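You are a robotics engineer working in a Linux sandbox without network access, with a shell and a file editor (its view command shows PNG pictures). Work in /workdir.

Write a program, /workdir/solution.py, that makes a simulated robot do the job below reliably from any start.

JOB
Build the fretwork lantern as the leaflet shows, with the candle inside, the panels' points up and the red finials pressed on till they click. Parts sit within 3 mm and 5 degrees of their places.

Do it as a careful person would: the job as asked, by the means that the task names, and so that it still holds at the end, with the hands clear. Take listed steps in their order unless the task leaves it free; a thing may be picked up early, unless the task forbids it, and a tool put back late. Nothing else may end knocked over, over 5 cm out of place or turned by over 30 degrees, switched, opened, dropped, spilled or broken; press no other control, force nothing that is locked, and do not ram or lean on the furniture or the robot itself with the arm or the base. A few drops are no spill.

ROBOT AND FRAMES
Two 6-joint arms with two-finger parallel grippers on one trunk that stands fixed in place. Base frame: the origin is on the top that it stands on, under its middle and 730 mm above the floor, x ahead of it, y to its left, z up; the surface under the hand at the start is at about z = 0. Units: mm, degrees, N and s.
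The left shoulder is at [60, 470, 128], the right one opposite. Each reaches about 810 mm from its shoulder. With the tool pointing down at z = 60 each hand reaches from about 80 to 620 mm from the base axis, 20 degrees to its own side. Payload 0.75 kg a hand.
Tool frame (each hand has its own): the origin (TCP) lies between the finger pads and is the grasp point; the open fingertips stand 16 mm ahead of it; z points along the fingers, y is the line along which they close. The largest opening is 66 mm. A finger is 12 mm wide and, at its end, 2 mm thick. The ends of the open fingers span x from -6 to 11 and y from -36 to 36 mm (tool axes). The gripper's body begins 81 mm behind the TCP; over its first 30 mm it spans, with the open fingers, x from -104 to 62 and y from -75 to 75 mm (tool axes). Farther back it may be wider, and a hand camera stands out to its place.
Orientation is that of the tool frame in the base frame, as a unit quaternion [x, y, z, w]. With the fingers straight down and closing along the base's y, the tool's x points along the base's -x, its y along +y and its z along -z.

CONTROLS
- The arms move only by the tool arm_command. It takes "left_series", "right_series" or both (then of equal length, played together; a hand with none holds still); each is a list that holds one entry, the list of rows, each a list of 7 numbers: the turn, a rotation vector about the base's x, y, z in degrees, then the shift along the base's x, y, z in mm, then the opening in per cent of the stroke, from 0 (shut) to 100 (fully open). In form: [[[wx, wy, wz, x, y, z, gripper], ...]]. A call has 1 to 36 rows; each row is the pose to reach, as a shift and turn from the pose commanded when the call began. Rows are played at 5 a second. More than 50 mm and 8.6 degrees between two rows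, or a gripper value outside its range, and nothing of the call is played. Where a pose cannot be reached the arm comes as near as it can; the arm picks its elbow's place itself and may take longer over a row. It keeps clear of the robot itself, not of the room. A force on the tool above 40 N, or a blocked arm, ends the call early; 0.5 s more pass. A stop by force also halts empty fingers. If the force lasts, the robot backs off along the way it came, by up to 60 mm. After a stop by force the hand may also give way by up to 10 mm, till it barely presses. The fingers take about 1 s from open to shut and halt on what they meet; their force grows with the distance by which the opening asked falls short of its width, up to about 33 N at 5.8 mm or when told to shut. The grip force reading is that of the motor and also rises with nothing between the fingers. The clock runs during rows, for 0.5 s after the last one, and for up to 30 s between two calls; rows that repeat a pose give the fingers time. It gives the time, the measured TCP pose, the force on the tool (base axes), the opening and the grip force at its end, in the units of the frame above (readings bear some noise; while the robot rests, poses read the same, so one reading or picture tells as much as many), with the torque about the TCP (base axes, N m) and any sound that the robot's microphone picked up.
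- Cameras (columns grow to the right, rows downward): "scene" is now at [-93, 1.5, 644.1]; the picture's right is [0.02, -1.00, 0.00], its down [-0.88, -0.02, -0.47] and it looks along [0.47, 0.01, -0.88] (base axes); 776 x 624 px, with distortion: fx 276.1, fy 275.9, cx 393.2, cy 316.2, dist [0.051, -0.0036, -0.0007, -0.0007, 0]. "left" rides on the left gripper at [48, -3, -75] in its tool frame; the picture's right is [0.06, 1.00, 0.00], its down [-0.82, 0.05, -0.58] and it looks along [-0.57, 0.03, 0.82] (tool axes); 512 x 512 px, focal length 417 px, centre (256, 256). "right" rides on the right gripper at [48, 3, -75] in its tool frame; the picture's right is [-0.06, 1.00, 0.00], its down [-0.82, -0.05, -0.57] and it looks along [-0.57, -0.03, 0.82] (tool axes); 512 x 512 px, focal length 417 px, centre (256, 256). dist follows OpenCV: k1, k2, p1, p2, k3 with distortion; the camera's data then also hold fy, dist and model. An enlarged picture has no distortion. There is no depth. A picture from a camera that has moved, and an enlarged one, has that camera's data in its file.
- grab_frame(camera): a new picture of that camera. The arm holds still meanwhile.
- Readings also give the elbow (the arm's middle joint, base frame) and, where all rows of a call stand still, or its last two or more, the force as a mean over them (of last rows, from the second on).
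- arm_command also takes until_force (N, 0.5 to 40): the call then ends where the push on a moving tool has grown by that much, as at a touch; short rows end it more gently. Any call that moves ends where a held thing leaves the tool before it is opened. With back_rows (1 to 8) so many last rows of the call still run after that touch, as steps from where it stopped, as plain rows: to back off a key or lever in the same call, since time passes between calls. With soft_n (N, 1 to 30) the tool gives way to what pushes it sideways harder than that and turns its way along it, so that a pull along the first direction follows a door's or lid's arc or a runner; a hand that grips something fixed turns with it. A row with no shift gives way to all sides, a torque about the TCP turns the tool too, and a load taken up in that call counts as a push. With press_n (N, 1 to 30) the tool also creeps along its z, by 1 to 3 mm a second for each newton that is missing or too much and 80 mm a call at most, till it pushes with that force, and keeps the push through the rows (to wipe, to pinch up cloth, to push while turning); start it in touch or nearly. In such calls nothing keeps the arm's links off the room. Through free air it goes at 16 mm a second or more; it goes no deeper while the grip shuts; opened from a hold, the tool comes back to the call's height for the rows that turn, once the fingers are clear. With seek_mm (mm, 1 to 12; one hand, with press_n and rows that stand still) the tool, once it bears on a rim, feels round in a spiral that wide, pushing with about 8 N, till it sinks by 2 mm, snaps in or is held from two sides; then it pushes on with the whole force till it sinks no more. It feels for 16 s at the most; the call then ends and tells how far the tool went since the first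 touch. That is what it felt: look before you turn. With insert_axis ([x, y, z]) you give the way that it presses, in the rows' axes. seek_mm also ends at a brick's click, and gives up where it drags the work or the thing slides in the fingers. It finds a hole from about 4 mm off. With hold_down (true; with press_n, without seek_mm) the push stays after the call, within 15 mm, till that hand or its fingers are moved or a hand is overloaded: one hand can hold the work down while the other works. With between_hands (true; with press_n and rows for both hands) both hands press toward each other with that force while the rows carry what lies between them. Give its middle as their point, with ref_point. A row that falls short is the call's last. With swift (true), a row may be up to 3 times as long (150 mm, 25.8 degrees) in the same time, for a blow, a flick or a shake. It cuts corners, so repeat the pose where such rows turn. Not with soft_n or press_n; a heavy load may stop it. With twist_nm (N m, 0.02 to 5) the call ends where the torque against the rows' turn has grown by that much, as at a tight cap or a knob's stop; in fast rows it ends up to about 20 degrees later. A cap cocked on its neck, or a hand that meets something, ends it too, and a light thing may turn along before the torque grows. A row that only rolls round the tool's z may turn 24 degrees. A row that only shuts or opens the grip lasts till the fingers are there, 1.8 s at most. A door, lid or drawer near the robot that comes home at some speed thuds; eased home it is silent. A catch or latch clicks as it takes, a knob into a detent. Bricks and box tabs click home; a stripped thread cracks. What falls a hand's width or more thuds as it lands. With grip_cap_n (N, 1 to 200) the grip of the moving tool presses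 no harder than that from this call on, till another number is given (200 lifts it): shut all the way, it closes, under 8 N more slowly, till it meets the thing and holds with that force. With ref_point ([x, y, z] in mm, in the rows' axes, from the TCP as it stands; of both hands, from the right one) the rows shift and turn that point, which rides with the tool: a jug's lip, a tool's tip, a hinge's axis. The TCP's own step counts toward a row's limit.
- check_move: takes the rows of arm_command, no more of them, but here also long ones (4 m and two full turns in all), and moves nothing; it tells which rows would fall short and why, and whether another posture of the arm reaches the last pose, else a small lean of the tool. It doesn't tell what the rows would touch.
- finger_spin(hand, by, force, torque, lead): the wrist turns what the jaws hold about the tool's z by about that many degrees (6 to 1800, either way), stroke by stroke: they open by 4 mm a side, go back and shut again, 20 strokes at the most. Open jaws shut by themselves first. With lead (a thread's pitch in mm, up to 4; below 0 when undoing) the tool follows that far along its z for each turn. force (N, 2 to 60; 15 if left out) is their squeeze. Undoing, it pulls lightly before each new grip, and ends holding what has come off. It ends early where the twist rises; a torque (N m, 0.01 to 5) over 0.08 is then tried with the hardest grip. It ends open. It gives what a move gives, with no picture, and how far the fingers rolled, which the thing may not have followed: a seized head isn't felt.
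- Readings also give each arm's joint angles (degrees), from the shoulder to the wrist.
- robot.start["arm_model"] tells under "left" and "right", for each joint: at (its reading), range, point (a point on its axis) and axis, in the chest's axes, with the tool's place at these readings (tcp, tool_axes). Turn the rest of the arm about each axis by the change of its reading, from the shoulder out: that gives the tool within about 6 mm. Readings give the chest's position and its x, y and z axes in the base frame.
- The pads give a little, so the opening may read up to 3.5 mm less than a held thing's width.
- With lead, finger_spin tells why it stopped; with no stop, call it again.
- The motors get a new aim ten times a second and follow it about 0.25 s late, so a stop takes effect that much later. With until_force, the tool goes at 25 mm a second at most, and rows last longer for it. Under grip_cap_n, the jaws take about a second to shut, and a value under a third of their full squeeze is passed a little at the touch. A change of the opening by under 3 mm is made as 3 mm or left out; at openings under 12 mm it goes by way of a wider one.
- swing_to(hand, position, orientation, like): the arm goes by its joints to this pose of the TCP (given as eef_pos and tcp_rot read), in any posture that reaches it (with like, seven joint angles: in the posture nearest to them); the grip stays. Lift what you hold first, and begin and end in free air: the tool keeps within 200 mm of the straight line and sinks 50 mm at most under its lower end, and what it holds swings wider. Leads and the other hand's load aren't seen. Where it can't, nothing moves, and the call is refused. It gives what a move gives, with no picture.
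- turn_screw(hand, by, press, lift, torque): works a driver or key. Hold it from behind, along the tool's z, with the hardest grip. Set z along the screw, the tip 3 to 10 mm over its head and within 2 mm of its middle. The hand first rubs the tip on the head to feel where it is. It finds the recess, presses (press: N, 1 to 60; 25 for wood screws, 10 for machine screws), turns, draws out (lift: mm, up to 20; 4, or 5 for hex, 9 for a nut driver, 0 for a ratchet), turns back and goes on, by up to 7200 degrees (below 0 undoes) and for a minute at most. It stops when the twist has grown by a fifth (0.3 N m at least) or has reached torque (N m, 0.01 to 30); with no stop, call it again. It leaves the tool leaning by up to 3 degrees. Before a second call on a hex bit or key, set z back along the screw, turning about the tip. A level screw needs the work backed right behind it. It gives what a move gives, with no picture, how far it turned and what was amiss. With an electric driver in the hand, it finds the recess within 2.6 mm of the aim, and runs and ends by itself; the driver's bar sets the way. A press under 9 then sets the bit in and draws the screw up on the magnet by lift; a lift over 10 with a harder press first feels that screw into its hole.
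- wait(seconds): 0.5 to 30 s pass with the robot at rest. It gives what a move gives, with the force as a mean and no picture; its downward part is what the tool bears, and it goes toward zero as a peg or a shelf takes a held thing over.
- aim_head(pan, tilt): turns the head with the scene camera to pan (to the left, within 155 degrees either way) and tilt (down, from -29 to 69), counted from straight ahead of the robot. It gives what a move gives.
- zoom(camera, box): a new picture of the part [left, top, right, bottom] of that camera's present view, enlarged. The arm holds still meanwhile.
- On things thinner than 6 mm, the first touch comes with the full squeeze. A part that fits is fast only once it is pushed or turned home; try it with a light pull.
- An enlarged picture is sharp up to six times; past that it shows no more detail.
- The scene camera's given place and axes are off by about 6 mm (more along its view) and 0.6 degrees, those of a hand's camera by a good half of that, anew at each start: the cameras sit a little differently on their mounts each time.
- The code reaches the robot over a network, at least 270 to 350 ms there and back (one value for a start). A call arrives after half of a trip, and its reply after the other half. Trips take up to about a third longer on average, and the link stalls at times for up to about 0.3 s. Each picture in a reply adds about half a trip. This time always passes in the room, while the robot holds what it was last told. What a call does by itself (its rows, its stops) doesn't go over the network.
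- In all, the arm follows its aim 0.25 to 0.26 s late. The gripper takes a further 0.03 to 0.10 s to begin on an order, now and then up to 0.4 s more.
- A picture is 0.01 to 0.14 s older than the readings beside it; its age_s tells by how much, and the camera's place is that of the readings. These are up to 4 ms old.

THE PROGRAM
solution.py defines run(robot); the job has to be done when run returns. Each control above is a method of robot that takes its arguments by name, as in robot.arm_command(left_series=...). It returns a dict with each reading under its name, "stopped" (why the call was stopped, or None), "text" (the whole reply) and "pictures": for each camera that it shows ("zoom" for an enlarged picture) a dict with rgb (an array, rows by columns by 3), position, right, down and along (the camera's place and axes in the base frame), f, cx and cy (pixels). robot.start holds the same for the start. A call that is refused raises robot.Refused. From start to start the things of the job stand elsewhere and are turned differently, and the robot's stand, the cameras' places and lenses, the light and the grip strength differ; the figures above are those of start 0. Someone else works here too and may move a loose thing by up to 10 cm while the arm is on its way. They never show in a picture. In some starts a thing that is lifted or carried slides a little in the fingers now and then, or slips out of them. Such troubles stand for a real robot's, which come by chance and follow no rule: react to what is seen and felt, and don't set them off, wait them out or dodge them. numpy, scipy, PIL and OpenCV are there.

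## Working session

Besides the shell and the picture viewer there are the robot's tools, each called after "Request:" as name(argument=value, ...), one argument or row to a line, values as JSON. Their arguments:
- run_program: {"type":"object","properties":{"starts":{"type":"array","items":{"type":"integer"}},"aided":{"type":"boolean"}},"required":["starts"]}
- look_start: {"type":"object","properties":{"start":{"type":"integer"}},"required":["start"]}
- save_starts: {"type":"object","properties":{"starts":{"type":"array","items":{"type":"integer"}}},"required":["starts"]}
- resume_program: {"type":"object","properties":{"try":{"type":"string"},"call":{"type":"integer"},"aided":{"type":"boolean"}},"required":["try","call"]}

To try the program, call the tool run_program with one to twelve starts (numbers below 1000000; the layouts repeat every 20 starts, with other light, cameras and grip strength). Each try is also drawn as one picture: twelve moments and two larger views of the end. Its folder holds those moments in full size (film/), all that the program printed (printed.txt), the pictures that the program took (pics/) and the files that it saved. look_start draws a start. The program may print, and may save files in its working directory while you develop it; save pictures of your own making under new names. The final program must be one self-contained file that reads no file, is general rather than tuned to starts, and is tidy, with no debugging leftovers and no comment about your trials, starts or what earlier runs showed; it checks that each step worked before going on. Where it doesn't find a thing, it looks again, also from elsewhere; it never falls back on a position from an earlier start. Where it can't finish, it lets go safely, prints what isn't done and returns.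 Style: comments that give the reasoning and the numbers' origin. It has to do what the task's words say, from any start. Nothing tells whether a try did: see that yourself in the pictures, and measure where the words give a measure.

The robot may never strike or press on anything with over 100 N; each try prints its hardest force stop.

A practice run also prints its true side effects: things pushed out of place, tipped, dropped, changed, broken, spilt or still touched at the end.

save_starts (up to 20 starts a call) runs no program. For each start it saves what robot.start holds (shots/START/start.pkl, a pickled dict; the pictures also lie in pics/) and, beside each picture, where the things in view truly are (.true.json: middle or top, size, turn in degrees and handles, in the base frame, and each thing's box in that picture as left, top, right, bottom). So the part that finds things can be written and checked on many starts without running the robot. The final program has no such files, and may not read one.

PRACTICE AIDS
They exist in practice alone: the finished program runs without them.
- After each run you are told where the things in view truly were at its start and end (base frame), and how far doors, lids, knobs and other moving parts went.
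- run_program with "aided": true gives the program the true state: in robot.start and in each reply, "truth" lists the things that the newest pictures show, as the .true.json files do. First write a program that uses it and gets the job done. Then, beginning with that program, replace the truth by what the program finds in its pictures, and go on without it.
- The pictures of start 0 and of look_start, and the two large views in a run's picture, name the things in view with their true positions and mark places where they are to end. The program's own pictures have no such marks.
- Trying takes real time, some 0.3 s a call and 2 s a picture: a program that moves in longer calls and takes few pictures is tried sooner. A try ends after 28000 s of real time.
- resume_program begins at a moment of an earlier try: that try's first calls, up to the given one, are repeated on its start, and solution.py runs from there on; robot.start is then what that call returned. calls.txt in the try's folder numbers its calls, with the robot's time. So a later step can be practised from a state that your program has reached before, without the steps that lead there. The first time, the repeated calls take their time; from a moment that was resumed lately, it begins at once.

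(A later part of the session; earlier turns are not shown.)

```bash
cd /workdir; cat dev/lg; echo; echo ==8; grep -n -i -E "trouble|cowl|drop|lost" runs/030_start8/log.txt | cut -c1-220 | tail -30; echo ==13; cut -c1-220 runs/030_start13/log.txt | tail -60
```

```text
#!/bin/bash
# lg RUN START from to [all]: log lines between call numbers
f=/workdir/runs/$1_start$2/log.txt
awk -v a=${3:-0} -v b=${4:-99999} '$1>=a && $1<=b' $f | { if [ -z "$5" ]; then grep -v "settle\|guides\|found\|checkpoint"; else cat; fi; } | sed -E 's/ +/ /g; s/\[ /[/g' | cut -c1-200

==8
11:13 13    found cowl 0 [519.4, -358.2, 0.4, -0.4, 0.2, -0.0]
28:51 127    found cowl 0 [533.2, -345.6, -1.1, -0.1, 0.0, 0.0]
263:450 1032 TROUBLE the right arm was stopped: stopped in row 8 (right hand): the held thing left the tool; the commanded pose is now the measured one
308:533 1208 cowl direct right 0.3 lean 10 [533.2, -345.6, -1.1, -0.1, 0.1, 15.0] [250.1, 47.6, 130.0, 0.0, 0.0, 75.5]
314:544 1235 TROUBLE the right arm was stopped: stopped in row 13 (right hand): the held thing left the tool; the commanded pose is now the measured one
315:560 1254    gone cowl [394.8, -95.6, 0.0, 0.0, 0.0, 51.2] 0.23493975903614459 166
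316:577 1316 TROUBLE no cowl is to be seen
317:604 1385 TROUBLE no cowl is to be seen
318:632 1455 TROUBLE no cowl is to be seen
319:661 1531 TROUBLE no cowl is to be seen
320:688 1603 TROUBLE no cowl is to be seen
321:717 1685 TROUBLE no cowl is to be seen
==13
13 12    found post 0 [273.1, 340.6, 19.9, 0.2, 0.3, -0.0]
13 12    found post 0 [272.1, 177.9, 20.9, 0.3, 0.1, 0.1]
13 12    found post 0 [272.8, 286.3, 20.7, 0.3, -0.3, 90.4]
13 12    found post 0 [273.1, 232.5, 20.2, 0.4, 0.2, -90.1]
13 12    found panel 0 [402.3, 224.0, 2.8, -1.1, 3.9, -180.0]
13 12    found panel 0 [399.2, 272.2, 5.8, 2.2, 1.0, 0.2]
13 12    found panel 0 [401.5, 173.6, 3.6, 1.0, -3.9, 179.9]
13 12    found panel 0 [401.6, 323.4, 4.2, -2.5, 0.7, 0.2]
13 12    found foot 0 [334.6, 67.8, 0.0, 0.3, 0.3, 22.2]
13 12    found roof 0 [463.1, -125.8, 10.1, -2.9, 6.9, -1.0]
13 12    found cowl 0 [172.8, -153.9, -1.8, 0.3, 0.3, 0.0]
13 12    found cup 0 [487.8, -240.6, -3.1, 0.7, 0.7, 0.0]
13 12    found candle 0 [346.3, -130.0, -0.5, 0.0, -0.1, 0.0]
13 12    found finial 0 [126.1, -240.1, -3.6, -0.8, -0.3, 0.0]
13 12    found finial 0 [238.4, -70.2, -2.5, -0.2, -0.2, 0.0]
13 12    found finial 0 [151.9, -24.8, -2.7, -0.3, -0.3, 0.0]
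13 12    found finial 0 [341.2, -215.6, -2.9, -0.3, -0.2, 0.0]
48 124 calibrated [335.0, 69.1, 0.0, -0.1, -0.0, 23.2] [-0.2  -1.19 -0.3   0.27  0.36 -0.94] [9, 7] [-0.52  0.18  0.04 -1.4   2.41  2.34  1.34 -1.83 -0.77  0.25  0.3  -0.01  1.01 -0.12  0.11] [ 0.4   0.18 -0.75  1.54 -1.
48 124 checkpoint find_foot0
55 124    found post 0 [268.1, 340.3, 19.7, 0.0, -0.2, 0.9]
55 124    found post 0 [270.2, 178.1, 20.6, 0.1, -0.3, 1.0]
55 124    found post 0 [269.7, 286.9, 19.3, -0.2, -0.5, 91.3]
55 124    found post 0 [269.4, 232.0, 21.0, 0.5, -0.2, -89.0]
55 124    found panel 0 [390.7, 271.6, 10.1, 1.7, 1.3, 1.5]
55 124    found panel 0 [390.0, 221.8, 11.4, 1.8, 1.5, 1.4]
55 124    found panel 0 [393.8, 173.8, 8.9, 2.0, 1.0, 1.2]
55 124    found panel 0 [394.8, 323.8, 6.2, -3.0, 0.7, 1.3]
55 124    found roof 0 [467.4, -122.6, 11.0, -3.3, 6.5, -0.1]
55 124    found cowl 0 [176.8, -155.4, -1.7, -0.0, -0.1, 0.0]
55 124    found cup 0 [495.8, -238.0, -3.3, 0.3, 0.2, 0.0]
55 124    found candle 0 [350.1, -128.7, 0.1, -0.1, -0.3, 0.0]
55 124    found finial 0 [131.4, -242.3, -3.3, -0.8, -0.4, 0.0]
55 124    found finial 0 [153.8, -26.6, -3.4, -0.4, -0.4, -0.0]
55 124    found finial 0 [346.6, -214.4, -2.0, -0.1, -0.3, 0.0]
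55 124    found finial 0 [240.7, -70.5, -2.2, -0.1, -0.0, 0.0]
55 124 site [310.0, 60.0, 0.0, 0.0, 0.0, 75.0] 6.9 foot [335.0, 69.1, 0.0, -0.1, -0.0, 23.2]
55 124 checkpoint find_kit0
55 124 foot direct left 0.0 lean 0 [335.0, 69.1, 0.0, -0.1, 0.0, 113.2] [310.0, 60.0, 0.0, 0.0, 0.0, 75.0]
57 145    seen 1.0 [-0.21 -0.68 -0.16  0.09  0.2   0.02]
59 151       settle [ 0.34  0.76 -0.75] [ 0.33  0.23 -0.  ] [-0.1   0.24 -0.26  0.04  0.42 -0.11]
60 152       settle [ 1.09 -0.28 -1.21] [ 0.08 -0.02  0.04] [-0.07  0.28 -0.23 -0.06  0.02 -0.01]
64 158    hold [-1.21  0.25 -0.41  0.32 -0.32  0.37] 40.0
70 173    set down 1.0 [1.76 2.02 0.05 0.15 0.   0.14]
84 212 calibrated [312.0, 62.3, -0.1, -0.0, 0.0, 75.2] [ 0.08  0.25  0.16 -0.01  0.01 -0.07] [12, 9] [-0.55  0.13  0.16 -1.37  2.32  2.34  1.4  -1.71 -0.61  0.26  0.27 -0.01  0.96 -0.39  0.39] [ 0.37  0.19 -0.75  1.55 -1
84 212 checkpoint place_foot0
84 212 cup direct right 4.0 lean 10 [495.8, -238.0, -3.3, 0.3, 0.2, 15.0] [312.0, 62.3, 17.1, -0.0, 0.0, 75.2]
86 220    seen 0.98 [-2.33  1.68  4.69 -0.05 -0.66 -0.  ]
88 225       settle [-2.43  0.08 -1.76] [-0.17  0.37 -0.01] [0.14 0.04 0.27 0.01 0.1  0.14]
89 227       settle [-0.04 -0.51 -1.4 ] [0.05 0.07 0.02] [-0.09  0.1   0.13  0.11 -0.2  -0.16]
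93 232    hold [-0.02  0.02 -1.33  0.25  0.13 -0.06] 43.8
94 236    ! arm_command stopped in row 8 (right hand): the held thing left the tool; the commanded pose is now the measured one ['stopped in row 8 (right hand): the held thing left the tool; the commanded pose is now the
94 236 TROUBLE the right arm was stopped: stopped in row 8 (right hand): the held thing left the tool; the commanded pose is now the measured one
107 248 TROUBLE neither arm can bring the cup to its place
116 261 TROUBLE neither arm can bring the cup to its place
125 275 TROUBLE neither arm can bring the cup to its place
134 288 TROUBLE neither arm can bring the cup to its place
143 302 TROUBLE neither arm can bring the cup to its place
152 315 TROUBLE neither arm can bring the cup to its place
152 315 END cpu 87.944622772
```

```bash
cd /workdir; cat src/h_plan.py
```

```text
# ----------------------------------------------------------------------------
# Planning: which arm takes a part and how, and by what way it gets there.
# ----------------------------------------------------------------------------
class Thing:
    """A part of the kit. Once built in, it moves with the foot: seat is its pose in the foot's frame,
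    and place is what that should be. home is where it was last taken from.
    It is done once it has been seen in its place, or has clicked there."""

    def __init__(self, kind, pose, rest):
        self.kind, self.pose, self.rest = kind, pose, rest
        self.seat = self.place = self.home = None
        self.done = False

    def solids(self):
        return self.kind.shape.placed(self.pose)


LEANS = (0, 10, -10, 20, -20, 30, -30, 38, -38, 45, -45, 51, 56)
BACK_OFF = 45.0         # the hand looks at a part from this far back, and leaves it that way
SWEEP = np.array([8.0, 9.0, 7.5, 3.5, 4.5, 2.0])        # mm that the hand sweeps for a degree of each joint, at most
FINGER_POINTS = np.vstack([piece.surface(step) for piece, step in zip(FINGER, (4.0, 8.0))])
BODY_POINTS = np.vstack([piece.surface(11.0) for piece in HAND_BODY])
# The head's mast, which leans back, and the arms' own bases with their plates.
STAND = [(Solid(np.vstack([ring(46, 0), ring(34, 60), ring(25, 450, (-110, 0))])), frame())] + [
    (Solid(np.vstack([ring(r, z) for r, z in profile])), frame([60, y, 0]))
    for y in (470, -470) for profile in (((118, 0), (118, 14)), ((80, 0), (80, 80), (60, 170)))]


class Room:
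    """Tells how much room an arm has, with its fingers at some opening and maybe a part in them."""

    def __init__(self, arm, solids, opening, load=None, hold=None):
        self.arm = arm
        self.planes = [np.c_[s.planes[:, :3] @ T[:3, :3].T, s.planes[:, 3] - s.planes[:, :3] @ T[:3, :3].T @ T[:3, 3]]
                       for s, T in solids]
        corners = [apply(T, s.corners) for s, T in solids]
        self.low, self.high = np.array([c.min(axis=0) for c in corners]), np.array([c.max(axis=0) for c in corners])
        finger = FINGER_POINTS + (0, opening / 2, 0)
        self.points = np.vstack([finger, finger * (1, -1, 1), BODY_POINTS])
        # The fingertips are known best; farther up the hand, up to 6 mm are kept in reserve.
        self.reserve = np.clip((10 - self.points[:, 2]) / 15, 0, 6)
        if load is not None:
            self.points = np.vstack([self.points, apply(hold, load.cloud)])
            self.reserve = np.r_[self.reserve, np.zeros(len(load.cloud))]
        self.reserve = np.r_[self.reserve, np.full(8, 45.0)]        # the forearm's half thickness

    def at(self, q, enough):
        """The least gap at these readings; any gap over enough counts as enough."""
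        elbow, wrist, tool = self.arm.links(q + self.arm.errors[:6])
        points = np.vstack([apply(tool, self.points), np.linspace(wrist, 0.6 * elbow + 0.4 * wrist, 8)])
        points += self.arm.errors[12:]
        gap = min(enough, (points[:, 2] - self.reserve).min())
        low, high = points - (self.reserve + enough)[:, None], points + (self.reserve + enough)[:, None]
        for k in np.flatnonzero(((self.low < high.max(axis=0)) & (self.high > low.min(axis=0))).all(axis=1)):
            near = ((low < self.high[k]) & (high > self.low[k])).all(axis=1)
            if near.any():
                planes = self.planes[k]
                gap = min(gap, ((points[near] @ planes[:, :3].T + planes[:, 3]).max(axis=1) - self.reserve[near]).min())
        return gap

    def along(self, T, way, enough):
        """The least gap as the tool moves from T by way; below zero where that is out of reach."""
        path = self.arm.readings(np.array([shifted(T, way * t) for t in np.linspace(1, 0, 2 + int(norm(way) / 12))]))
        return min(self.at(q, enough) for q in path) if self.arm.allows(path, 1.0).all() else -99.0

    def way_out(self, q, margin):
        """Joint angles from q to where the arm has margin to spare: straight up, or else back along the fingers."""
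        T, least = self.arm.tool_at(q), min(self.at(q, margin), 3.0) - 1.0
        for way in (UP, -T[:3, 2], unit(UP + unit(self.arm.shoulder - T[:3, 3]))):
            path = [q]
            while path[-1] is not None and least <= (gap := self.at(path[-1], margin)) < margin:
                path.append(self.arm.joints_for(shifted(T, 10.0 * len(path) * way), margin=-1.0))
            if path[-1] is not None and gap >= margin:
                return path
        return None

    def is_clear(self, a, b, margin):
        steps = int(np.abs(b - a) @ SWEEP / max(margin, 12)) + 2
        order = sorted(np.linspace(0, 1, steps + 1)[1:-1], key=lambda t: abs(t - 0.5) * 7 % 1)
        return all(self.at(a + (b - a) * t, margin) >= 0.9 * margin for t in order)

    def vias(self, a, b, margin):
        """Postures to pass on the way from a to b: the shortest way through a web of random ones."""
        if self.is_clear(a, b, margin):
            return [a, b]
        rng = np.random.default_rng(0)
        drawn = a + (b - a) * rng.uniform(-0.1, 1.1, (90, 1)).clip(0, 1) + rng.normal(size=(90, 6)) * (9, 10, 12, 0, 10, 0)
        drawn = np.clip(drawn - np.outer(rng.uniform(0, 1, 90), (0, 18, 0, 0, 0, 0)), Arm.LOW + 1, Arm.HIGH - 1)
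        nodes = np.array([a, b] + [q for q in drawn if self.at(q, margin + 5) >= margin + 5])
        cost = lengths((nodes[:, None] - nodes[None]) * SWEEP) + 60.0
        checked = set()
        for _ in range(150):
            distance, before = dijkstra(cost, indices=1, return_predecessors=True)
            if not np.isfinite(distance[0]):
                break
            way = [0]
            while way[-1] != 1:
                way.append(before[way[-1]])
            for i, j in zip(way, way[1:]):
                if (i, j) not in checked and not self.is_clear(nodes[i], nodes[j], margin):
                    cost[i, j] = cost[j, i] = np.inf
                    break
                checked.add((i, j))
            else:
                return list(nodes[way])
        return None

    def route(self, q):
        """Rows of joint angles from where the arm is to q: up, across and down, with as much room as can be had."""
        for margin in (24.0, 14.0, 7.0):
            up, down = self.way_out(self.arm.q, margin), self.way_out(q, margin)
            vias = self.vias(up[-1], down[-1], margin) if up and down else None
            if vias:
                across = [row for a, b in zip(vias, vias[1:]) for row in self.arm.between(a, b, pace=1.4 * margin + 2)]
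                return up[1:] + across + down[-2::-1]
        raise Trouble(f"the {self.arm.name} arm has no free way there")


def strain(arm, poses, rise):
    """A price on tool poses near the joints' limits, where the arm is stretched or clumsy,
    at the pose itself and rise above it."""
    prices = []
    for h in (0, rise):
        q = arm.readings(shifted(poses, h * UP))
        waist, _, elbow, roll, bend, spin = np.moveaxis(q, -1, 0)
        over = np.stack([waist - 68, 48 - elbow, abs(roll) - 80, 30 - bend, bend - 112, abs(spin) - 140], axis=-1)
        price = np.maximum(over, 0) ** 2 @ (1 / 12 / np.array([6, 14, 50, 12, 10, 25])) + (roll / 150) ** 2 + (spin / 250) ** 2
        prices.append(np.where(arm.allows(q, 2.0), price, np.inf))
    return np.maximum(*prices)


def grasps(kind):
    """The tool's poses in a part's frame, each with a price on its lean.
    A leaning fingertip is raised so that its corner goes no lower."""
    for lean, (bearing, point) in itertools.product(LEANS, kind.holds):
        if abs(lean) <= kind.lean:
            R, a = pointing(bearing, lean), np.radians(lean)
            yield frame(np.add(point, (4.0 * np.cos(a) + 5.5 * abs(np.sin(a))) * UP) - R @ PAD, R), (lean / 22) ** 2


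def turned(kind, poses):
    """For each pose, all those in which the part looks the same."""
    return np.array(poses)[:, None] @ np.array([frame(R=rot_z(a)) for a in kind.turns])


def handling(arms, kind, poses, rise):
    """The price of having a part at each of these poses, for every arm and grasp, whatever stands round it.
    The prices at both ends of a move add up to the move's."""
    poses = turned(kind, poses)
    return np.array([strain(arm, poses @ grasp, rise).min(axis=1) + price / 2
                     for arm in arms for grasp, price in grasps(kind)]).T


def best_station(room, kind, poses, grasp, rise, limit=np.inf, least=0.3):
    """Of a part's poses, the one at which this grasp comes cheapest, and its price.
    The hand must have a gap of least as it moves along its fingers, and straight up by rise."""
    poses = turned(kind, poses).reshape(-1, 4, 4)
    prices, best = strain(room.arm, poses @ grasp, rise), (limit, None)
    for k in np.argsort(prices):
        if prices[k] >= best[0]:
            break
        T = poses[k] @ grasp
        gap = room.at(room.arm.readings(T), 8.0)
        if gap > least:
            gap = min(room.along(T, -BACK_OFF * T[:3, 2], 8.0), room.along(T, rise * UP, 8.0))
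        if gap > least and prices[k] + (8.0 - gap) / 3 < best[0]:
            best = (prices[k] + (8.0 - gap) / 3, poses[k])
    return best


class Plan:
    """Which arm takes a thing, the tool's pose in the thing's frame, and the thing's pose before and after."""

    def __init__(self, thing, arm, grasp, source, goal, cost):
        self.thing, self.arm, self.grasp, self.source, self.goal, self.cost = thing, arm, grasp, source, goal, cost


def make_plan(arms, solids, thing, lift, goals, rise):
    """The cheapest way to take a thing, lift it, and lower it from rise to one of goals; None if there is none."""
    kind, best = thing.kind, Plan(thing, None, None, None, None, 99.0)
    rooms = [Room(arm, solids, kind.opening) for arm in arms]
    for (grasp, price), room in itertools.product(grasps(kind), rooms):
        there, goal = best_station(room, kind, goals, grasp, rise, best.cost - price)
        if goal is not None:
            here, source = best_station(room, kind, [thing.pose], grasp, lift, best.cost - price - there)
            if source is not None:
                best = Plan(thing, room.arm, grasp, source, goal, price + here + there)
    return best if best.arm else None
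```

```bash
cd /workdir; cat src/i_cell.py; sed -n 1,178p src/c_parts.py | grep -n "" | sed -n 95,178p | cut -d: -f2-
```

```text
# ----------------------------------------------------------------------------
# The work table: what stands on it, and the moves that every step is made of.
# ----------------------------------------------------------------------------
class Table:
    def __init__(self, robot):
        self.robot = robot
        self.rng = np.random.default_rng(0)
        self.arms = [Arm(robot, "left"), Arm(robot, "right")]
        self.calibration = Calibration(self.arms)
        self.things, self.leaflet, self.racks = [], [], []
        self.foot = None
        robot.aim_head(pan=0, tilt=62)          # from here on the head stays still, so that it can be calibrated
        self.head = View(robot.grab_frame(camera="scene")["pictures"]["scene"])

    # -- what is where --
    def solids(self, but=()):
        """All that stands on the table."""
        but = [*but, *(arm.load for arm in self.arms)]
        return STAND + self.leaflet + self.racks + [s for thing in self.things if thing not in but for s in thing.solids()]

    def loose(self, kind=None):
        return [thing for thing in self.things if kind in (None, thing.kind) and thing.seat is None]

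    def built(self, kind=None):
        return [thing for thing in self.things if kind in (None, thing.kind) and thing.seat is not None]

    def lacking(self, kind):
        return kind.count - sum(thing.kind is kind for thing in self.things)

    def lantern(self, parts):
        """The foot and these parts as one shape."""
        shape = FOOT.shape
        for part in parts:
            shape = shape.joined(part.kind.shape, part.seat)
        return shape

    def put(self, thing, pose):
        thing.pose = pose
        if thing is self.foot:
            for part in self.built():
                part.pose = pose @ part.seat

    def fit(self, views, thing, guesses, sigma, tries=700):
        """The best fit of a thing from any of these guesses, with everything else hiding it."""
        others = self.solids(but=[thing])
        others += [s for arm in self.arms if arm.load not in (None, thing) for s in arm.load.solids()]
        fits = [fit_pose(views, thing.kind.shape, guess, sigma, others, tries) for guess in guesses]
        return max(fits, key=lambda fit: fit.merit)

    # -- the head's view --
    def head_shot(self, point):
        """The sharpest picture that the head can give of what is round a point."""
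        half = self.head.size / 12
        middle = np.clip(self.head.project(point), half, self.head.size - half)
        view = View(self.robot.zoom(camera="scene", box=np.r_[middle - half, middle + half].tolist())["pictures"]["zoom"])
        view.pose, view.screens = self.head.pose, [s for arm in self.arms for s in arm.solids()]
        return view

    def search(self, view, everywhere):
        """Looks in a picture for the parts that are lacking: as the kit is laid out, or in any rest."""
        held = [arm.load for arm in self.arms]
        search = Search(view, self.leaflet + [s for thing in self.things if thing not in held for s in thing.solids()])
        for kind in (POST, PANEL, FOOT, ROOF, COWL, CUP, CANDLE, FINIAL):       # the tall ones hide the others
            rests = kind.rests if everywhere else kind.rests[:1]
            racked = [thing.pose for thing in self.loose(kind) if thing.rest.rack and thing not in held]
            for pose, rest in search.find(kind, self.lacking(kind), rests, racked):
                self.things.append(Thing(kind, pose, rest))
                self.racks += [(rest.rack, upright(pose))] if rest.rack else []
                log('   found', kind.name, kind.rests.index(rest), brief(pose))  # dev
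        self.foot = next(iter(self.loose(FOOT)), None)

    def overview(self):
        self.use(None)
        view = overview(self.robot)
        view.pose, view.screens = self.head.pose, [s for arm in self.arms for s in arm.solids()]
        return view

    def survey(self):
        """Finds the leaflet and the kit as it is laid out, with its racks."""
        view = self.overview()
        self.things, self.racks = [self.foot] if self.foot else [], []
        self.leaflet = find_leaflet(view)
        self.search(view, everywhere=False)

    def locate(self):
        """Makes sure that everything is where it was, and looks for what isn't."""
        view = self.overview()
        self.follow_lantern(view)
        for thing in self.loose():
            if thing is not self.foot and thing not in [arm.load for arm in self.arms]:
                fit = self.fit([view], thing, [thing.pose], np.multiply(thing.rest.sigma, (0.7, 0.7, 0.3, 1, 1, 0.4)))
                if fit.support < 0.7 and fit.count > 15:
                    log('   gone', thing.kind.name, brief(thing.pose), fit.support, fit.count)  # dev
                    self.things.remove(thing)
                elif apart(fit.pose, thing.pose) > 3:
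                    thing.pose = fit.pose
        self.search(view, everywhere=True)

    def follow_lantern(self, view):
        """Finds the lantern again, though it may have been moved by 10 cm and turned."""
        if self.foot is None or self.foot in [arm.load for arm in self.arms]:
            return
        parts, here = self.built(), self.foot.pose
        shape, others = self.lantern(parts), self.solids(but=[self.foot] + parts)
        fit = fit_pose([view], shape, here, [3, 3, 0.3, 0.1, 0.1, 2], others)
        if fit.support < 0.65:
            search = Search(view, [])
            likeness = [(kind, search.likeness(kind)) for kind in {FOOT} | {part.kind for part in parts}]
            core = {kind: np.vstack([apply(part.seat, kind.core) for part in parts if part.kind is kind] or [kind.core])
                    for kind, _ in likeness}
            guesses = [nudged(here, [x, y, 0, 0, 0, a]) for x in range(-120, 121, 8) for y in range(-120, 121, 8)
                       for a in range(-40, 45, 10)]
            guesses.sort(key=lambda T: -sum(sample(image, view.project(apply(T, core[kind]))).sum() for kind, image in likeness))
            fit = max((fit_pose([view], shape, T, [5, 5, 0.3, 0.1, 0.1, 5], [], tries=700) for T in guesses[:12]),
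                      key=lambda fit: fit.merit)
        if fit.support < 0.55:
            raise Trouble("the lantern's foot is not to be seen")
        if apart(fit.pose, here) > 2 or abs(difference(fit.pose, here)[5]) > 1:
            log('   lantern moved', difference(fit.pose, here))  # dev
            self.put(self.foot, upright(shifted(fit.pose, -fit.pose[2, 3] * UP)))

    def hunt(self, kind):
        """Looks for a lacking part with the hands' cameras, first where the head can't see."""
        points = table_grid(25.0).reshape(-1, 3) + 10 * UP
        points = points[(points[:, 0] < 520) & (np.abs(points[:, 1]) < 420)]
        solids, wanted = self.solids(), self.lacking(kind)
        worth = 1.0 + 12 * hidden(self.head.eye, points, solids + [s for arm in self.arms for s in arm.solids()], 8.0)
        for arm in [self.arms[0]] * 4 + [self.arms[1]] * 4:
            if self.lacking(kind) < wanted:
                return
            self.use(arm)
            room, view, best = self.room(arm), View(self.robot.start["pictures"][arm.name]), None
            for q in arm.viewpoints(points, 330, 450, self.rng)[:80]:
                view.pose = arm.camera_at(q)
                seen = view.shows(points, 25) & (view.project(points)[:, 1] < 300) & (lengths(points - view.eye) < 550)
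                seen[seen] = ~hidden(view.eye, points[seen], solids, 5.0)
                if (best is None or worth @ seen > worth @ best[1]) and room.at(q, 45.0) >= 45.0:
                    best = (q, seen)
            if best:
                self.go(arm, best[0], Arm.STROKE)
                worth[best[1]] *= 0.1
                self.search(arm.look(), everywhere=True)

    # -- moves --
    def room(self, arm):
        others = [s for other in self.arms if other is not arm for s in other.solids()]
        return Room(arm, self.solids() + others, max(arm.opening, arm.asked), arm.load and arm.load.kind, arm.hold)

    def go(self, arm, q, opening=None):
        if q is None:
            raise Trouble(f"the {arm.name} arm can't reach that far")
        arm.fix_aim()
        arm.asked = arm.asked if opening is None else opening
        arm.follow(self.room(arm).route(q))

    def use(self, arm):
        """Parks every other arm beside its own base, where it is out of the way and of the head's view."""
        for other in self.arms:
            q = other.joints_for(frame([250, -430 * other.side, 260], pointing(0)))
            if other is not arm and np.abs(q - other.q).max() > 8:
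                self.go(other, q)

    # -- calibration --
    def calibrate(self, arm):
        """Looks at the foot from one posture after another, each the most telling, till none tells much."""
        cal, misses = self.calibration, 0
        for _ in range(10):
            room, solids = self.room(arm), self.solids(but=[self.foot])
            marks = apply(cal.foot, [(*c, FOOT_TOP) for c in CORNERS + square(62)])
            choice = [q for q in arm.viewpoints([apply(cal.foot, FOOT_TOP * UP)], 230, 360, self.rng)[:70]
                      if hidden(arm.camera_at(q)[:3, 3], marks, solids, 3.0).sum() < 2 and room.at(q, 45.0) >= 45.0][:35]
            q = max(choice, key=lambda q: cal.worth(arm, q) - np.abs(q - arm.q).max() / 150, default=None)
            if q is None or cal.worth(arm, q) < 1.0:
                return
            self.use(arm)
            self.go(arm, q)
            misses = 0 if cal.observe(arm, arm.look(), solids) else misses + 1
            if misses > 1:
                raise Trouble("the foot isn't where it was")
            self.put(self.foot, cal.foot)

    def calibrate_all(self):
        """First the arms; then the head's camera, good to 6 mm and 0.6 degrees, is made to agree with them."""
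        vague = not self.calibration.sights
        self.calibration.new_place(upright(shifted(self.foot.pose, -self.foot.pose[2, 3] * UP)), 8 if vague else 3, 1.5)
        for arm in sorted(self.arms, key=lambda arm: apart(arm.tool, self.foot.pose)):
            self.calibrate(arm)
        self.use(None)
        view = self.head_shot(self.foot.pose[:3, 3])
        spread = spread_about(frame(view.eye), self.foot.pose, [5, 5, 7, 0.5, 0.5, 0.5]) * (1.0 if vague else 0.16)
        fit = fit_pose([view], FOOT.shape, self.foot.pose, spread, self.solids(but=[self.foot]), tries=5000)
        if fit.support < 0.65:
            raise Trouble("the foot isn't where it was")
        self.head.correct(self.foot.pose @ inv(fit.pose))
        log('calibrated', brief(self.foot.pose), difference(fit.pose, self.foot.pose), [sum(s[0] is arm for s in self.calibration.sights) for arm in self.arms], *[arm.errors for arm in self.arms])  # dev

    @property
    def ready(self):
        """The arms that have seen enough of the foot to be trusted."""
        return [arm for arm in self.arms if sum(sight[0] is arm for sight in self.calibration.sights) >= 3]

    # -- taking and leaving --
    def see_load(self, arm, views, sigma):
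        """Finds how the hand holds its part. The first picture is the hand's own.
        A part may slide down by 10 mm and swing between the pads, but it can hardly move across them."""
        thing, tool = arm.load, views[0].tool
        guess, pad = tool @ arm.hold, tool @ frame(PAD)
        fit = self.fit(views, thing, [guess], spread_about(pad, guess, [sigma] * 6))
        for scale, enough in ((1.0, 0.92), (2.5, 0.7)):
            if fit.support < enough:
                spread = spread_about(pad, guess, scale * np.array([2.5, 0.6, 2.5, 1.2, 2.5, 0.8]))
                other = self.fit(views, thing, [shifted(guess, -down * UP) for down in (0, 5, 10)], spread, 2500)
                fit = other if other.merit > fit.merit + 0.15 * fit.count else fit
        if fit.support < 0.65 and len(views) > 1:       # the cameras disagree: go by the nearer one
            return self.see_load(arm, views[:1], sigma)
        if fit.support < 0.6:
            raise Trouble(f"the {thing.kind.name} isn't in the fingers as it should be")
        if norm(difference(fit.pose @ inv(guess) @ pad, pad)[:3]) > 2.5: log('   SLID', round(fit.support, 2), difference(fit.pose @ inv(guess) @ pad, pad))  # dev
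        thing.pose, arm.hold = fit.pose, inv(tool) @ fit.pose

    def vantage(self, arm, T):
        """The nearest posture back along the fingers from T at which the hand has 12 mm to spare."""
        room = self.room(arm)
        for back, up in itertools.product(np.arange(BACK_OFF, 140, 10), (0, 15)):
            q = arm.joints_for(shifted(T, up * UP - back * T[:3, 2]))
            if q is not None and room.at(q, 12.0) >= 12.0:
                return q
        return arm.joints_for(shifted(T, -BACK_OFF * T[:3, 2]))

    def take(self, plan, lift):
        """Looks at the thing from close by, grips it and lifts it.
        Returns False, with the thing's pose put right, if that isn't what the plan counted on."""
        arm, thing, kind = plan.arm, plan.thing, plan.thing.kind
        before, turn = thing.pose, inv(thing.pose) @ plan.source
        self.use(arm)
        self.go(arm, self.vantage(arm, plan.source @ plan.grasp), kind.opening)
        # Only from close by is it sure which way a post's grooves face.
        guesses = [before @ frame(R=rot_z(a)) for a in (QUARTERS if kind is POST else [0])]
        sigma = [4, 4, 2, *thing.rest.sigma[3:5], min(thing.rest.sigma[5], 3)]
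        fit = self.fit([arm.look()], thing, guesses, sigma, 2500)
        if fit.support < 0.7:
            self.things.remove(thing)
            raise Trouble(f"the {kind.name} isn't where it was")
        thing.pose = fit.pose
        log('   seen', round(fit.support, 2), difference(fit.pose, before))  # dev
        if apart(fit.pose, before) > 5 or norm(difference(fit.pose, before)[3:]) > 8:
            return False
        T = thing.pose @ turn @ plan.grasp
        arm.slide(shifted(T, -25 * T[:3, 2]), pace=8)
        arm.slide(T, pace=6)
        if norm(difference(arm.tool, T)[:3]) > 6:
            raise Trouble(f"the fingers can't get round the {kind.name}")
        arm.settle(T, PAD, within=1.0, tries=2)
        hold = inv(arm.tool) @ thing.pose @ turn
        hold[1, 3] = inv(plan.grasp)[1, 3]          # the fingers centre what they close on
        arm.grip(0.0)
        if not max(kind.width - 4.5, 1.2) < arm.opening < kind.width + 1.5:        # the pads give by up to 3.5 mm
            raise Trouble(f"the fingers didn't close on the {kind.name}")
        arm.load, arm.hold, thing.home = thing, hold, thing.pose @ turn
        arm.slide(shifted(arm.tool, lift * UP), pace=4, free=False)
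        self.see_load(arm, [arm.look()], 1.5)
        log('   hold', difference(arm.hold, inv(plan.grasp)), arm.opening)  # dev
        return True

    def leave(self, arm):
        """Opens the fingers and draws them back. The thing is taken to stay where the hand had it."""
        thing = arm.load
        thing.pose, arm.load, arm.hold = arm.carried, None, None
        arm.grip(thing.kind.opening)
        arm.draw_back(BACK_OFF)

    def set_down(self, arm, goal):
        """Stands the held thing on the table, and looks that it stays there."""
        thing = arm.load
        self.go(arm, arm.joints_for(shifted(goal, 12 * UP) @ inv(arm.hold)))
        for push in (2.0, 5.0, 8.0):
            self.see_load(arm, [arm.look()], 0.5)
            arm.slide(shifted(goal, -push * UP) @ inv(arm.hold), pace=3, free=False)
            if arm.carried[2, 3] < 1.5 + push / 4:
                break
        else:
            raise Trouble(f"something lies where the {thing.kind.name} was to go")
        self.leave(arm)
        thing.rest = thing.kind.standing
        fit = self.fit([arm.look()], thing, [upright(thing.pose)], [2, 2, 1, 0.5, 0.5, min(thing.rest.sigma[5], 2)])
        log('   set down', round(fit.support, 2), difference(fit.pose, goal))  # dev
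        if fit.support < 0.7:
            raise Trouble(f"the {thing.kind.name} didn't stay where it was put")
        thing.pose = fit.pose
    s.lathe([(7.5, 20), (7.5, 36), (4, 39)], creases=[1, 2], step=1.5)
    return s


class Rest:
    """A way for a part to stand or lie: its pose, the yaws worth trying, how far off that may be,
    and the piece of rack round it, if any."""

    def __init__(self, R, z, yaws, tilt=1.0, rack=None):
        self.pose, self.yaws, self.rack = frame([0, 0, z], R), list(yaws), rack
        turn = 0.5 * (self.yaws[1] - self.yaws[0]) if len(self.yaws) > 1 else 0.1
        self.sigma = [4.0, 4.0, 2.0 + tilt / 2, tilt, tilt, turn]


class Kind:
    """What is known of one sort of part.

    tone is its colour against the table's: the logarithms of red to green, of blue to green, and of red.
    core are points spread through its body. rests begin with the one that the kit is laid out in.
    turns are the turns about its axis that leave it the same.
    holds are the ways to take it: the bearing of the hand's camera, and the point that the fingertips reach;
    the fingers may lean by lean at the most, and it is width wide between them.
    seats are its places in the foot's frame. Its tips come to them first, entry before it is home,
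    and it stands proud of them till it is pressed on.
    """

    def __init__(self, name, shape, tone, core, rests, turns, holds, width, seats, entry,
                 tips=((0, 0, 0),), lean=60, proud=0.0):
        self.name, self.shape, self.tone, self.core = name, shape, np.float32(tone), np.array(core)
        self.rests, self.turns, self.holds, self.width, self.lean = rests, list(turns), holds, width, lean
        self.seats, self.entry, self.tips, self.proud = seats, entry, np.array(tips, float), proud
        self.count, self.round = len(seats), len(self.turns) > 4
        self.opening = width + 14.0         # the fingers pass 7 mm from it on either side
        self.cloud = np.vstack([solid.surface(7.0) for solid, _ in shape.solids])
        self.radius = lengths(self.cloud[:, :2]).max()
        self.standing = next((rest for rest in rests if not rest.rack and tilt_of(rest.pose) == 0), None)


FLAT, ON_SIDE = np.eye(3), rot_y(90)
QUARTERS, ALL_ROUND = range(0, 360, 90), range(0, 360, 15)
EAVES = FOOT_TOP + POST_BODY
PLATE = np.vstack([ring(34, 0, n=8), [(*c, 0) for c in square(55) + [(56, 0), (0, 56), (-56, 0), (0, -56)]]])


def four(*place):
    return [frame(R=rot_z(a)) @ frame(place) for a in QUARTERS]


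# The foot and the roof are wider than the fingers open, so they are pinched between their edge and their hole.
FOOT = Kind("foot", make_foot(), (0.46, -0.28, 0.3), PLATE + 20 * UP,
            rests=[Rest(FLAT, 0, range(0, 90, 10))], turns=QUARTERS,
            holds=[(b, (0, (64 + RECESS_RADIUS) / 2, FOOT_TOP - 4.0)) for b in (0, 180)], width=64 - RECESS_RADIUS,
            seats=[frame()], entry=0.0, lean=30)
CUP = Kind("cup", make_cup(), (0.42, -0.76, 0.1), np.vstack([ring(17, 7, n=8), ring(7, 4, n=4)]),
           rests=[Rest(FLAT, 0, [0])], turns=ALL_ROUND, holds=[(0, (0, 0, 6.5))], width=46.0,
           seats=[frame([0, 0, FOOT_TOP - RECESS_DEPTH])], entry=RECESS_DEPTH)
CANDLE = Kind("candle", make_candle(), (0.58, -0.6, 0.6), np.vstack([ring(13, z, n=6) for z in (6, 32)]),
              rests=[Rest(FLAT, 0, [0]), Rest(ON_SIDE, 19, range(0, 360, 30))], turns=ALL_ROUND,
              holds=[(0, (0, 0, 17.0))], width=38.0, seats=[frame([0, 0, FOOT_TOP - RECESS_DEPTH + 3])], entry=11.0)
POST = Kind("post", make_post(), (0.23, -0.17, 0.38),
            [(x, y, z) for z in (5, 35, 70, 100) for x, y in square(6.5)] + [(0, 0, 115)],
            rests=[Rest(FLAT, 20, range(0, 360, 30), rack=box((-27, 27), (-27, 27), (-20, -0.5)))]
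            + [Rest(ON_SIDE @ rot_z(a), 10, range(0, 360, 15)) for a in QUARTERS],
            turns=[0], holds=[(b, (0, 0, 76.0)) for b in QUARTERS], width=20.0,
            seats=four(PITCH, PITCH, FOOT_TOP), entry=TENON, tips=[(0, 0, -TENON)])
# A panel stands in its rack with the point of its fretwork up, and is held beside that point, where it is solid.
PANEL = Kind("panel", make_panel(), (0.4, -0.29, -0.4), [(x, 0, z) for x in (-35, 0, 35) for z in (25, 50, 75, 99)],
             rests=[Rest(FLAT, 4, range(0, 180, 12), tilt=2.0, rack=box((-51, 51), (-28, 28), (-4, 16))),
                    Rest(rot_x(90), 2, range(0, 360, 12))],
             turns=(0, 180), holds=[(0, (-15, 0, z)) for z in (72.0, 60.0)], width=4.0,
             seats=four(0, PITCH, FOOT_TOP), entry=POST_BODY, tips=[(-PANEL_HALF, 0, 0), (PANEL_HALF, 0, 0)])
ROOF = Kind("roof", make_roof(), (0.46, -0.28, 0.3), PLATE + 8 * UP,
            rests=[Rest(FLAT, 12, range(0, 90, 10), tilt=2.0, rack=box((-50, 50), (-50, 50), (-12, -0.5))),
                   Rest(FLAT, 0, range(0, 90, 10), tilt=4.0)],
            turns=QUARTERS, holds=[(b, (0, (62 + ROOF_HOLE) / 2, 1.5)) for b in (0, 180)], width=62 - ROOF_HOLE,
            seats=[frame([0, 0, EAVES])], entry=PIN, tips=[(*c, 0) for c in CORNERS], lean=30)
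FINIAL = Kind("finial", make_finial(), (1.2, 0.17, 0.35), np.vstack([ring(6, z, n=4) for z in (6, 17)]),
              rests=[Rest(FLAT, 0, [0]), Rest(ON_SIDE, 11, range(0, 360, 30))], turns=ALL_ROUND,
              holds=[(0, (0, 0, 7.0))], width=22.0, seats=four(PITCH, PITCH, EAVES + ROOF_THICK),
              entry=PIN - ROOF_THICK, proud=1.8)
COWL = Kind("cowl", make_cowl(), (0.35, -0.62, 0.1), np.vstack([ring(24, 10, n=8), ring(13, 17, n=4), [(0, 0, 30)]]),
            rests=[Rest(FLAT, 0, [0])], turns=ALL_ROUND, holds=[(0, (0, 0, 24.0))], width=15.0,
            seats=[frame([0, 0, EAVES + ROOF_THICK - 7])], entry=7.0)
KIT = (FOOT, CUP, CANDLE, POST, PANEL, ROOF, FINIAL, COWL)      # in the leaflet's order
```

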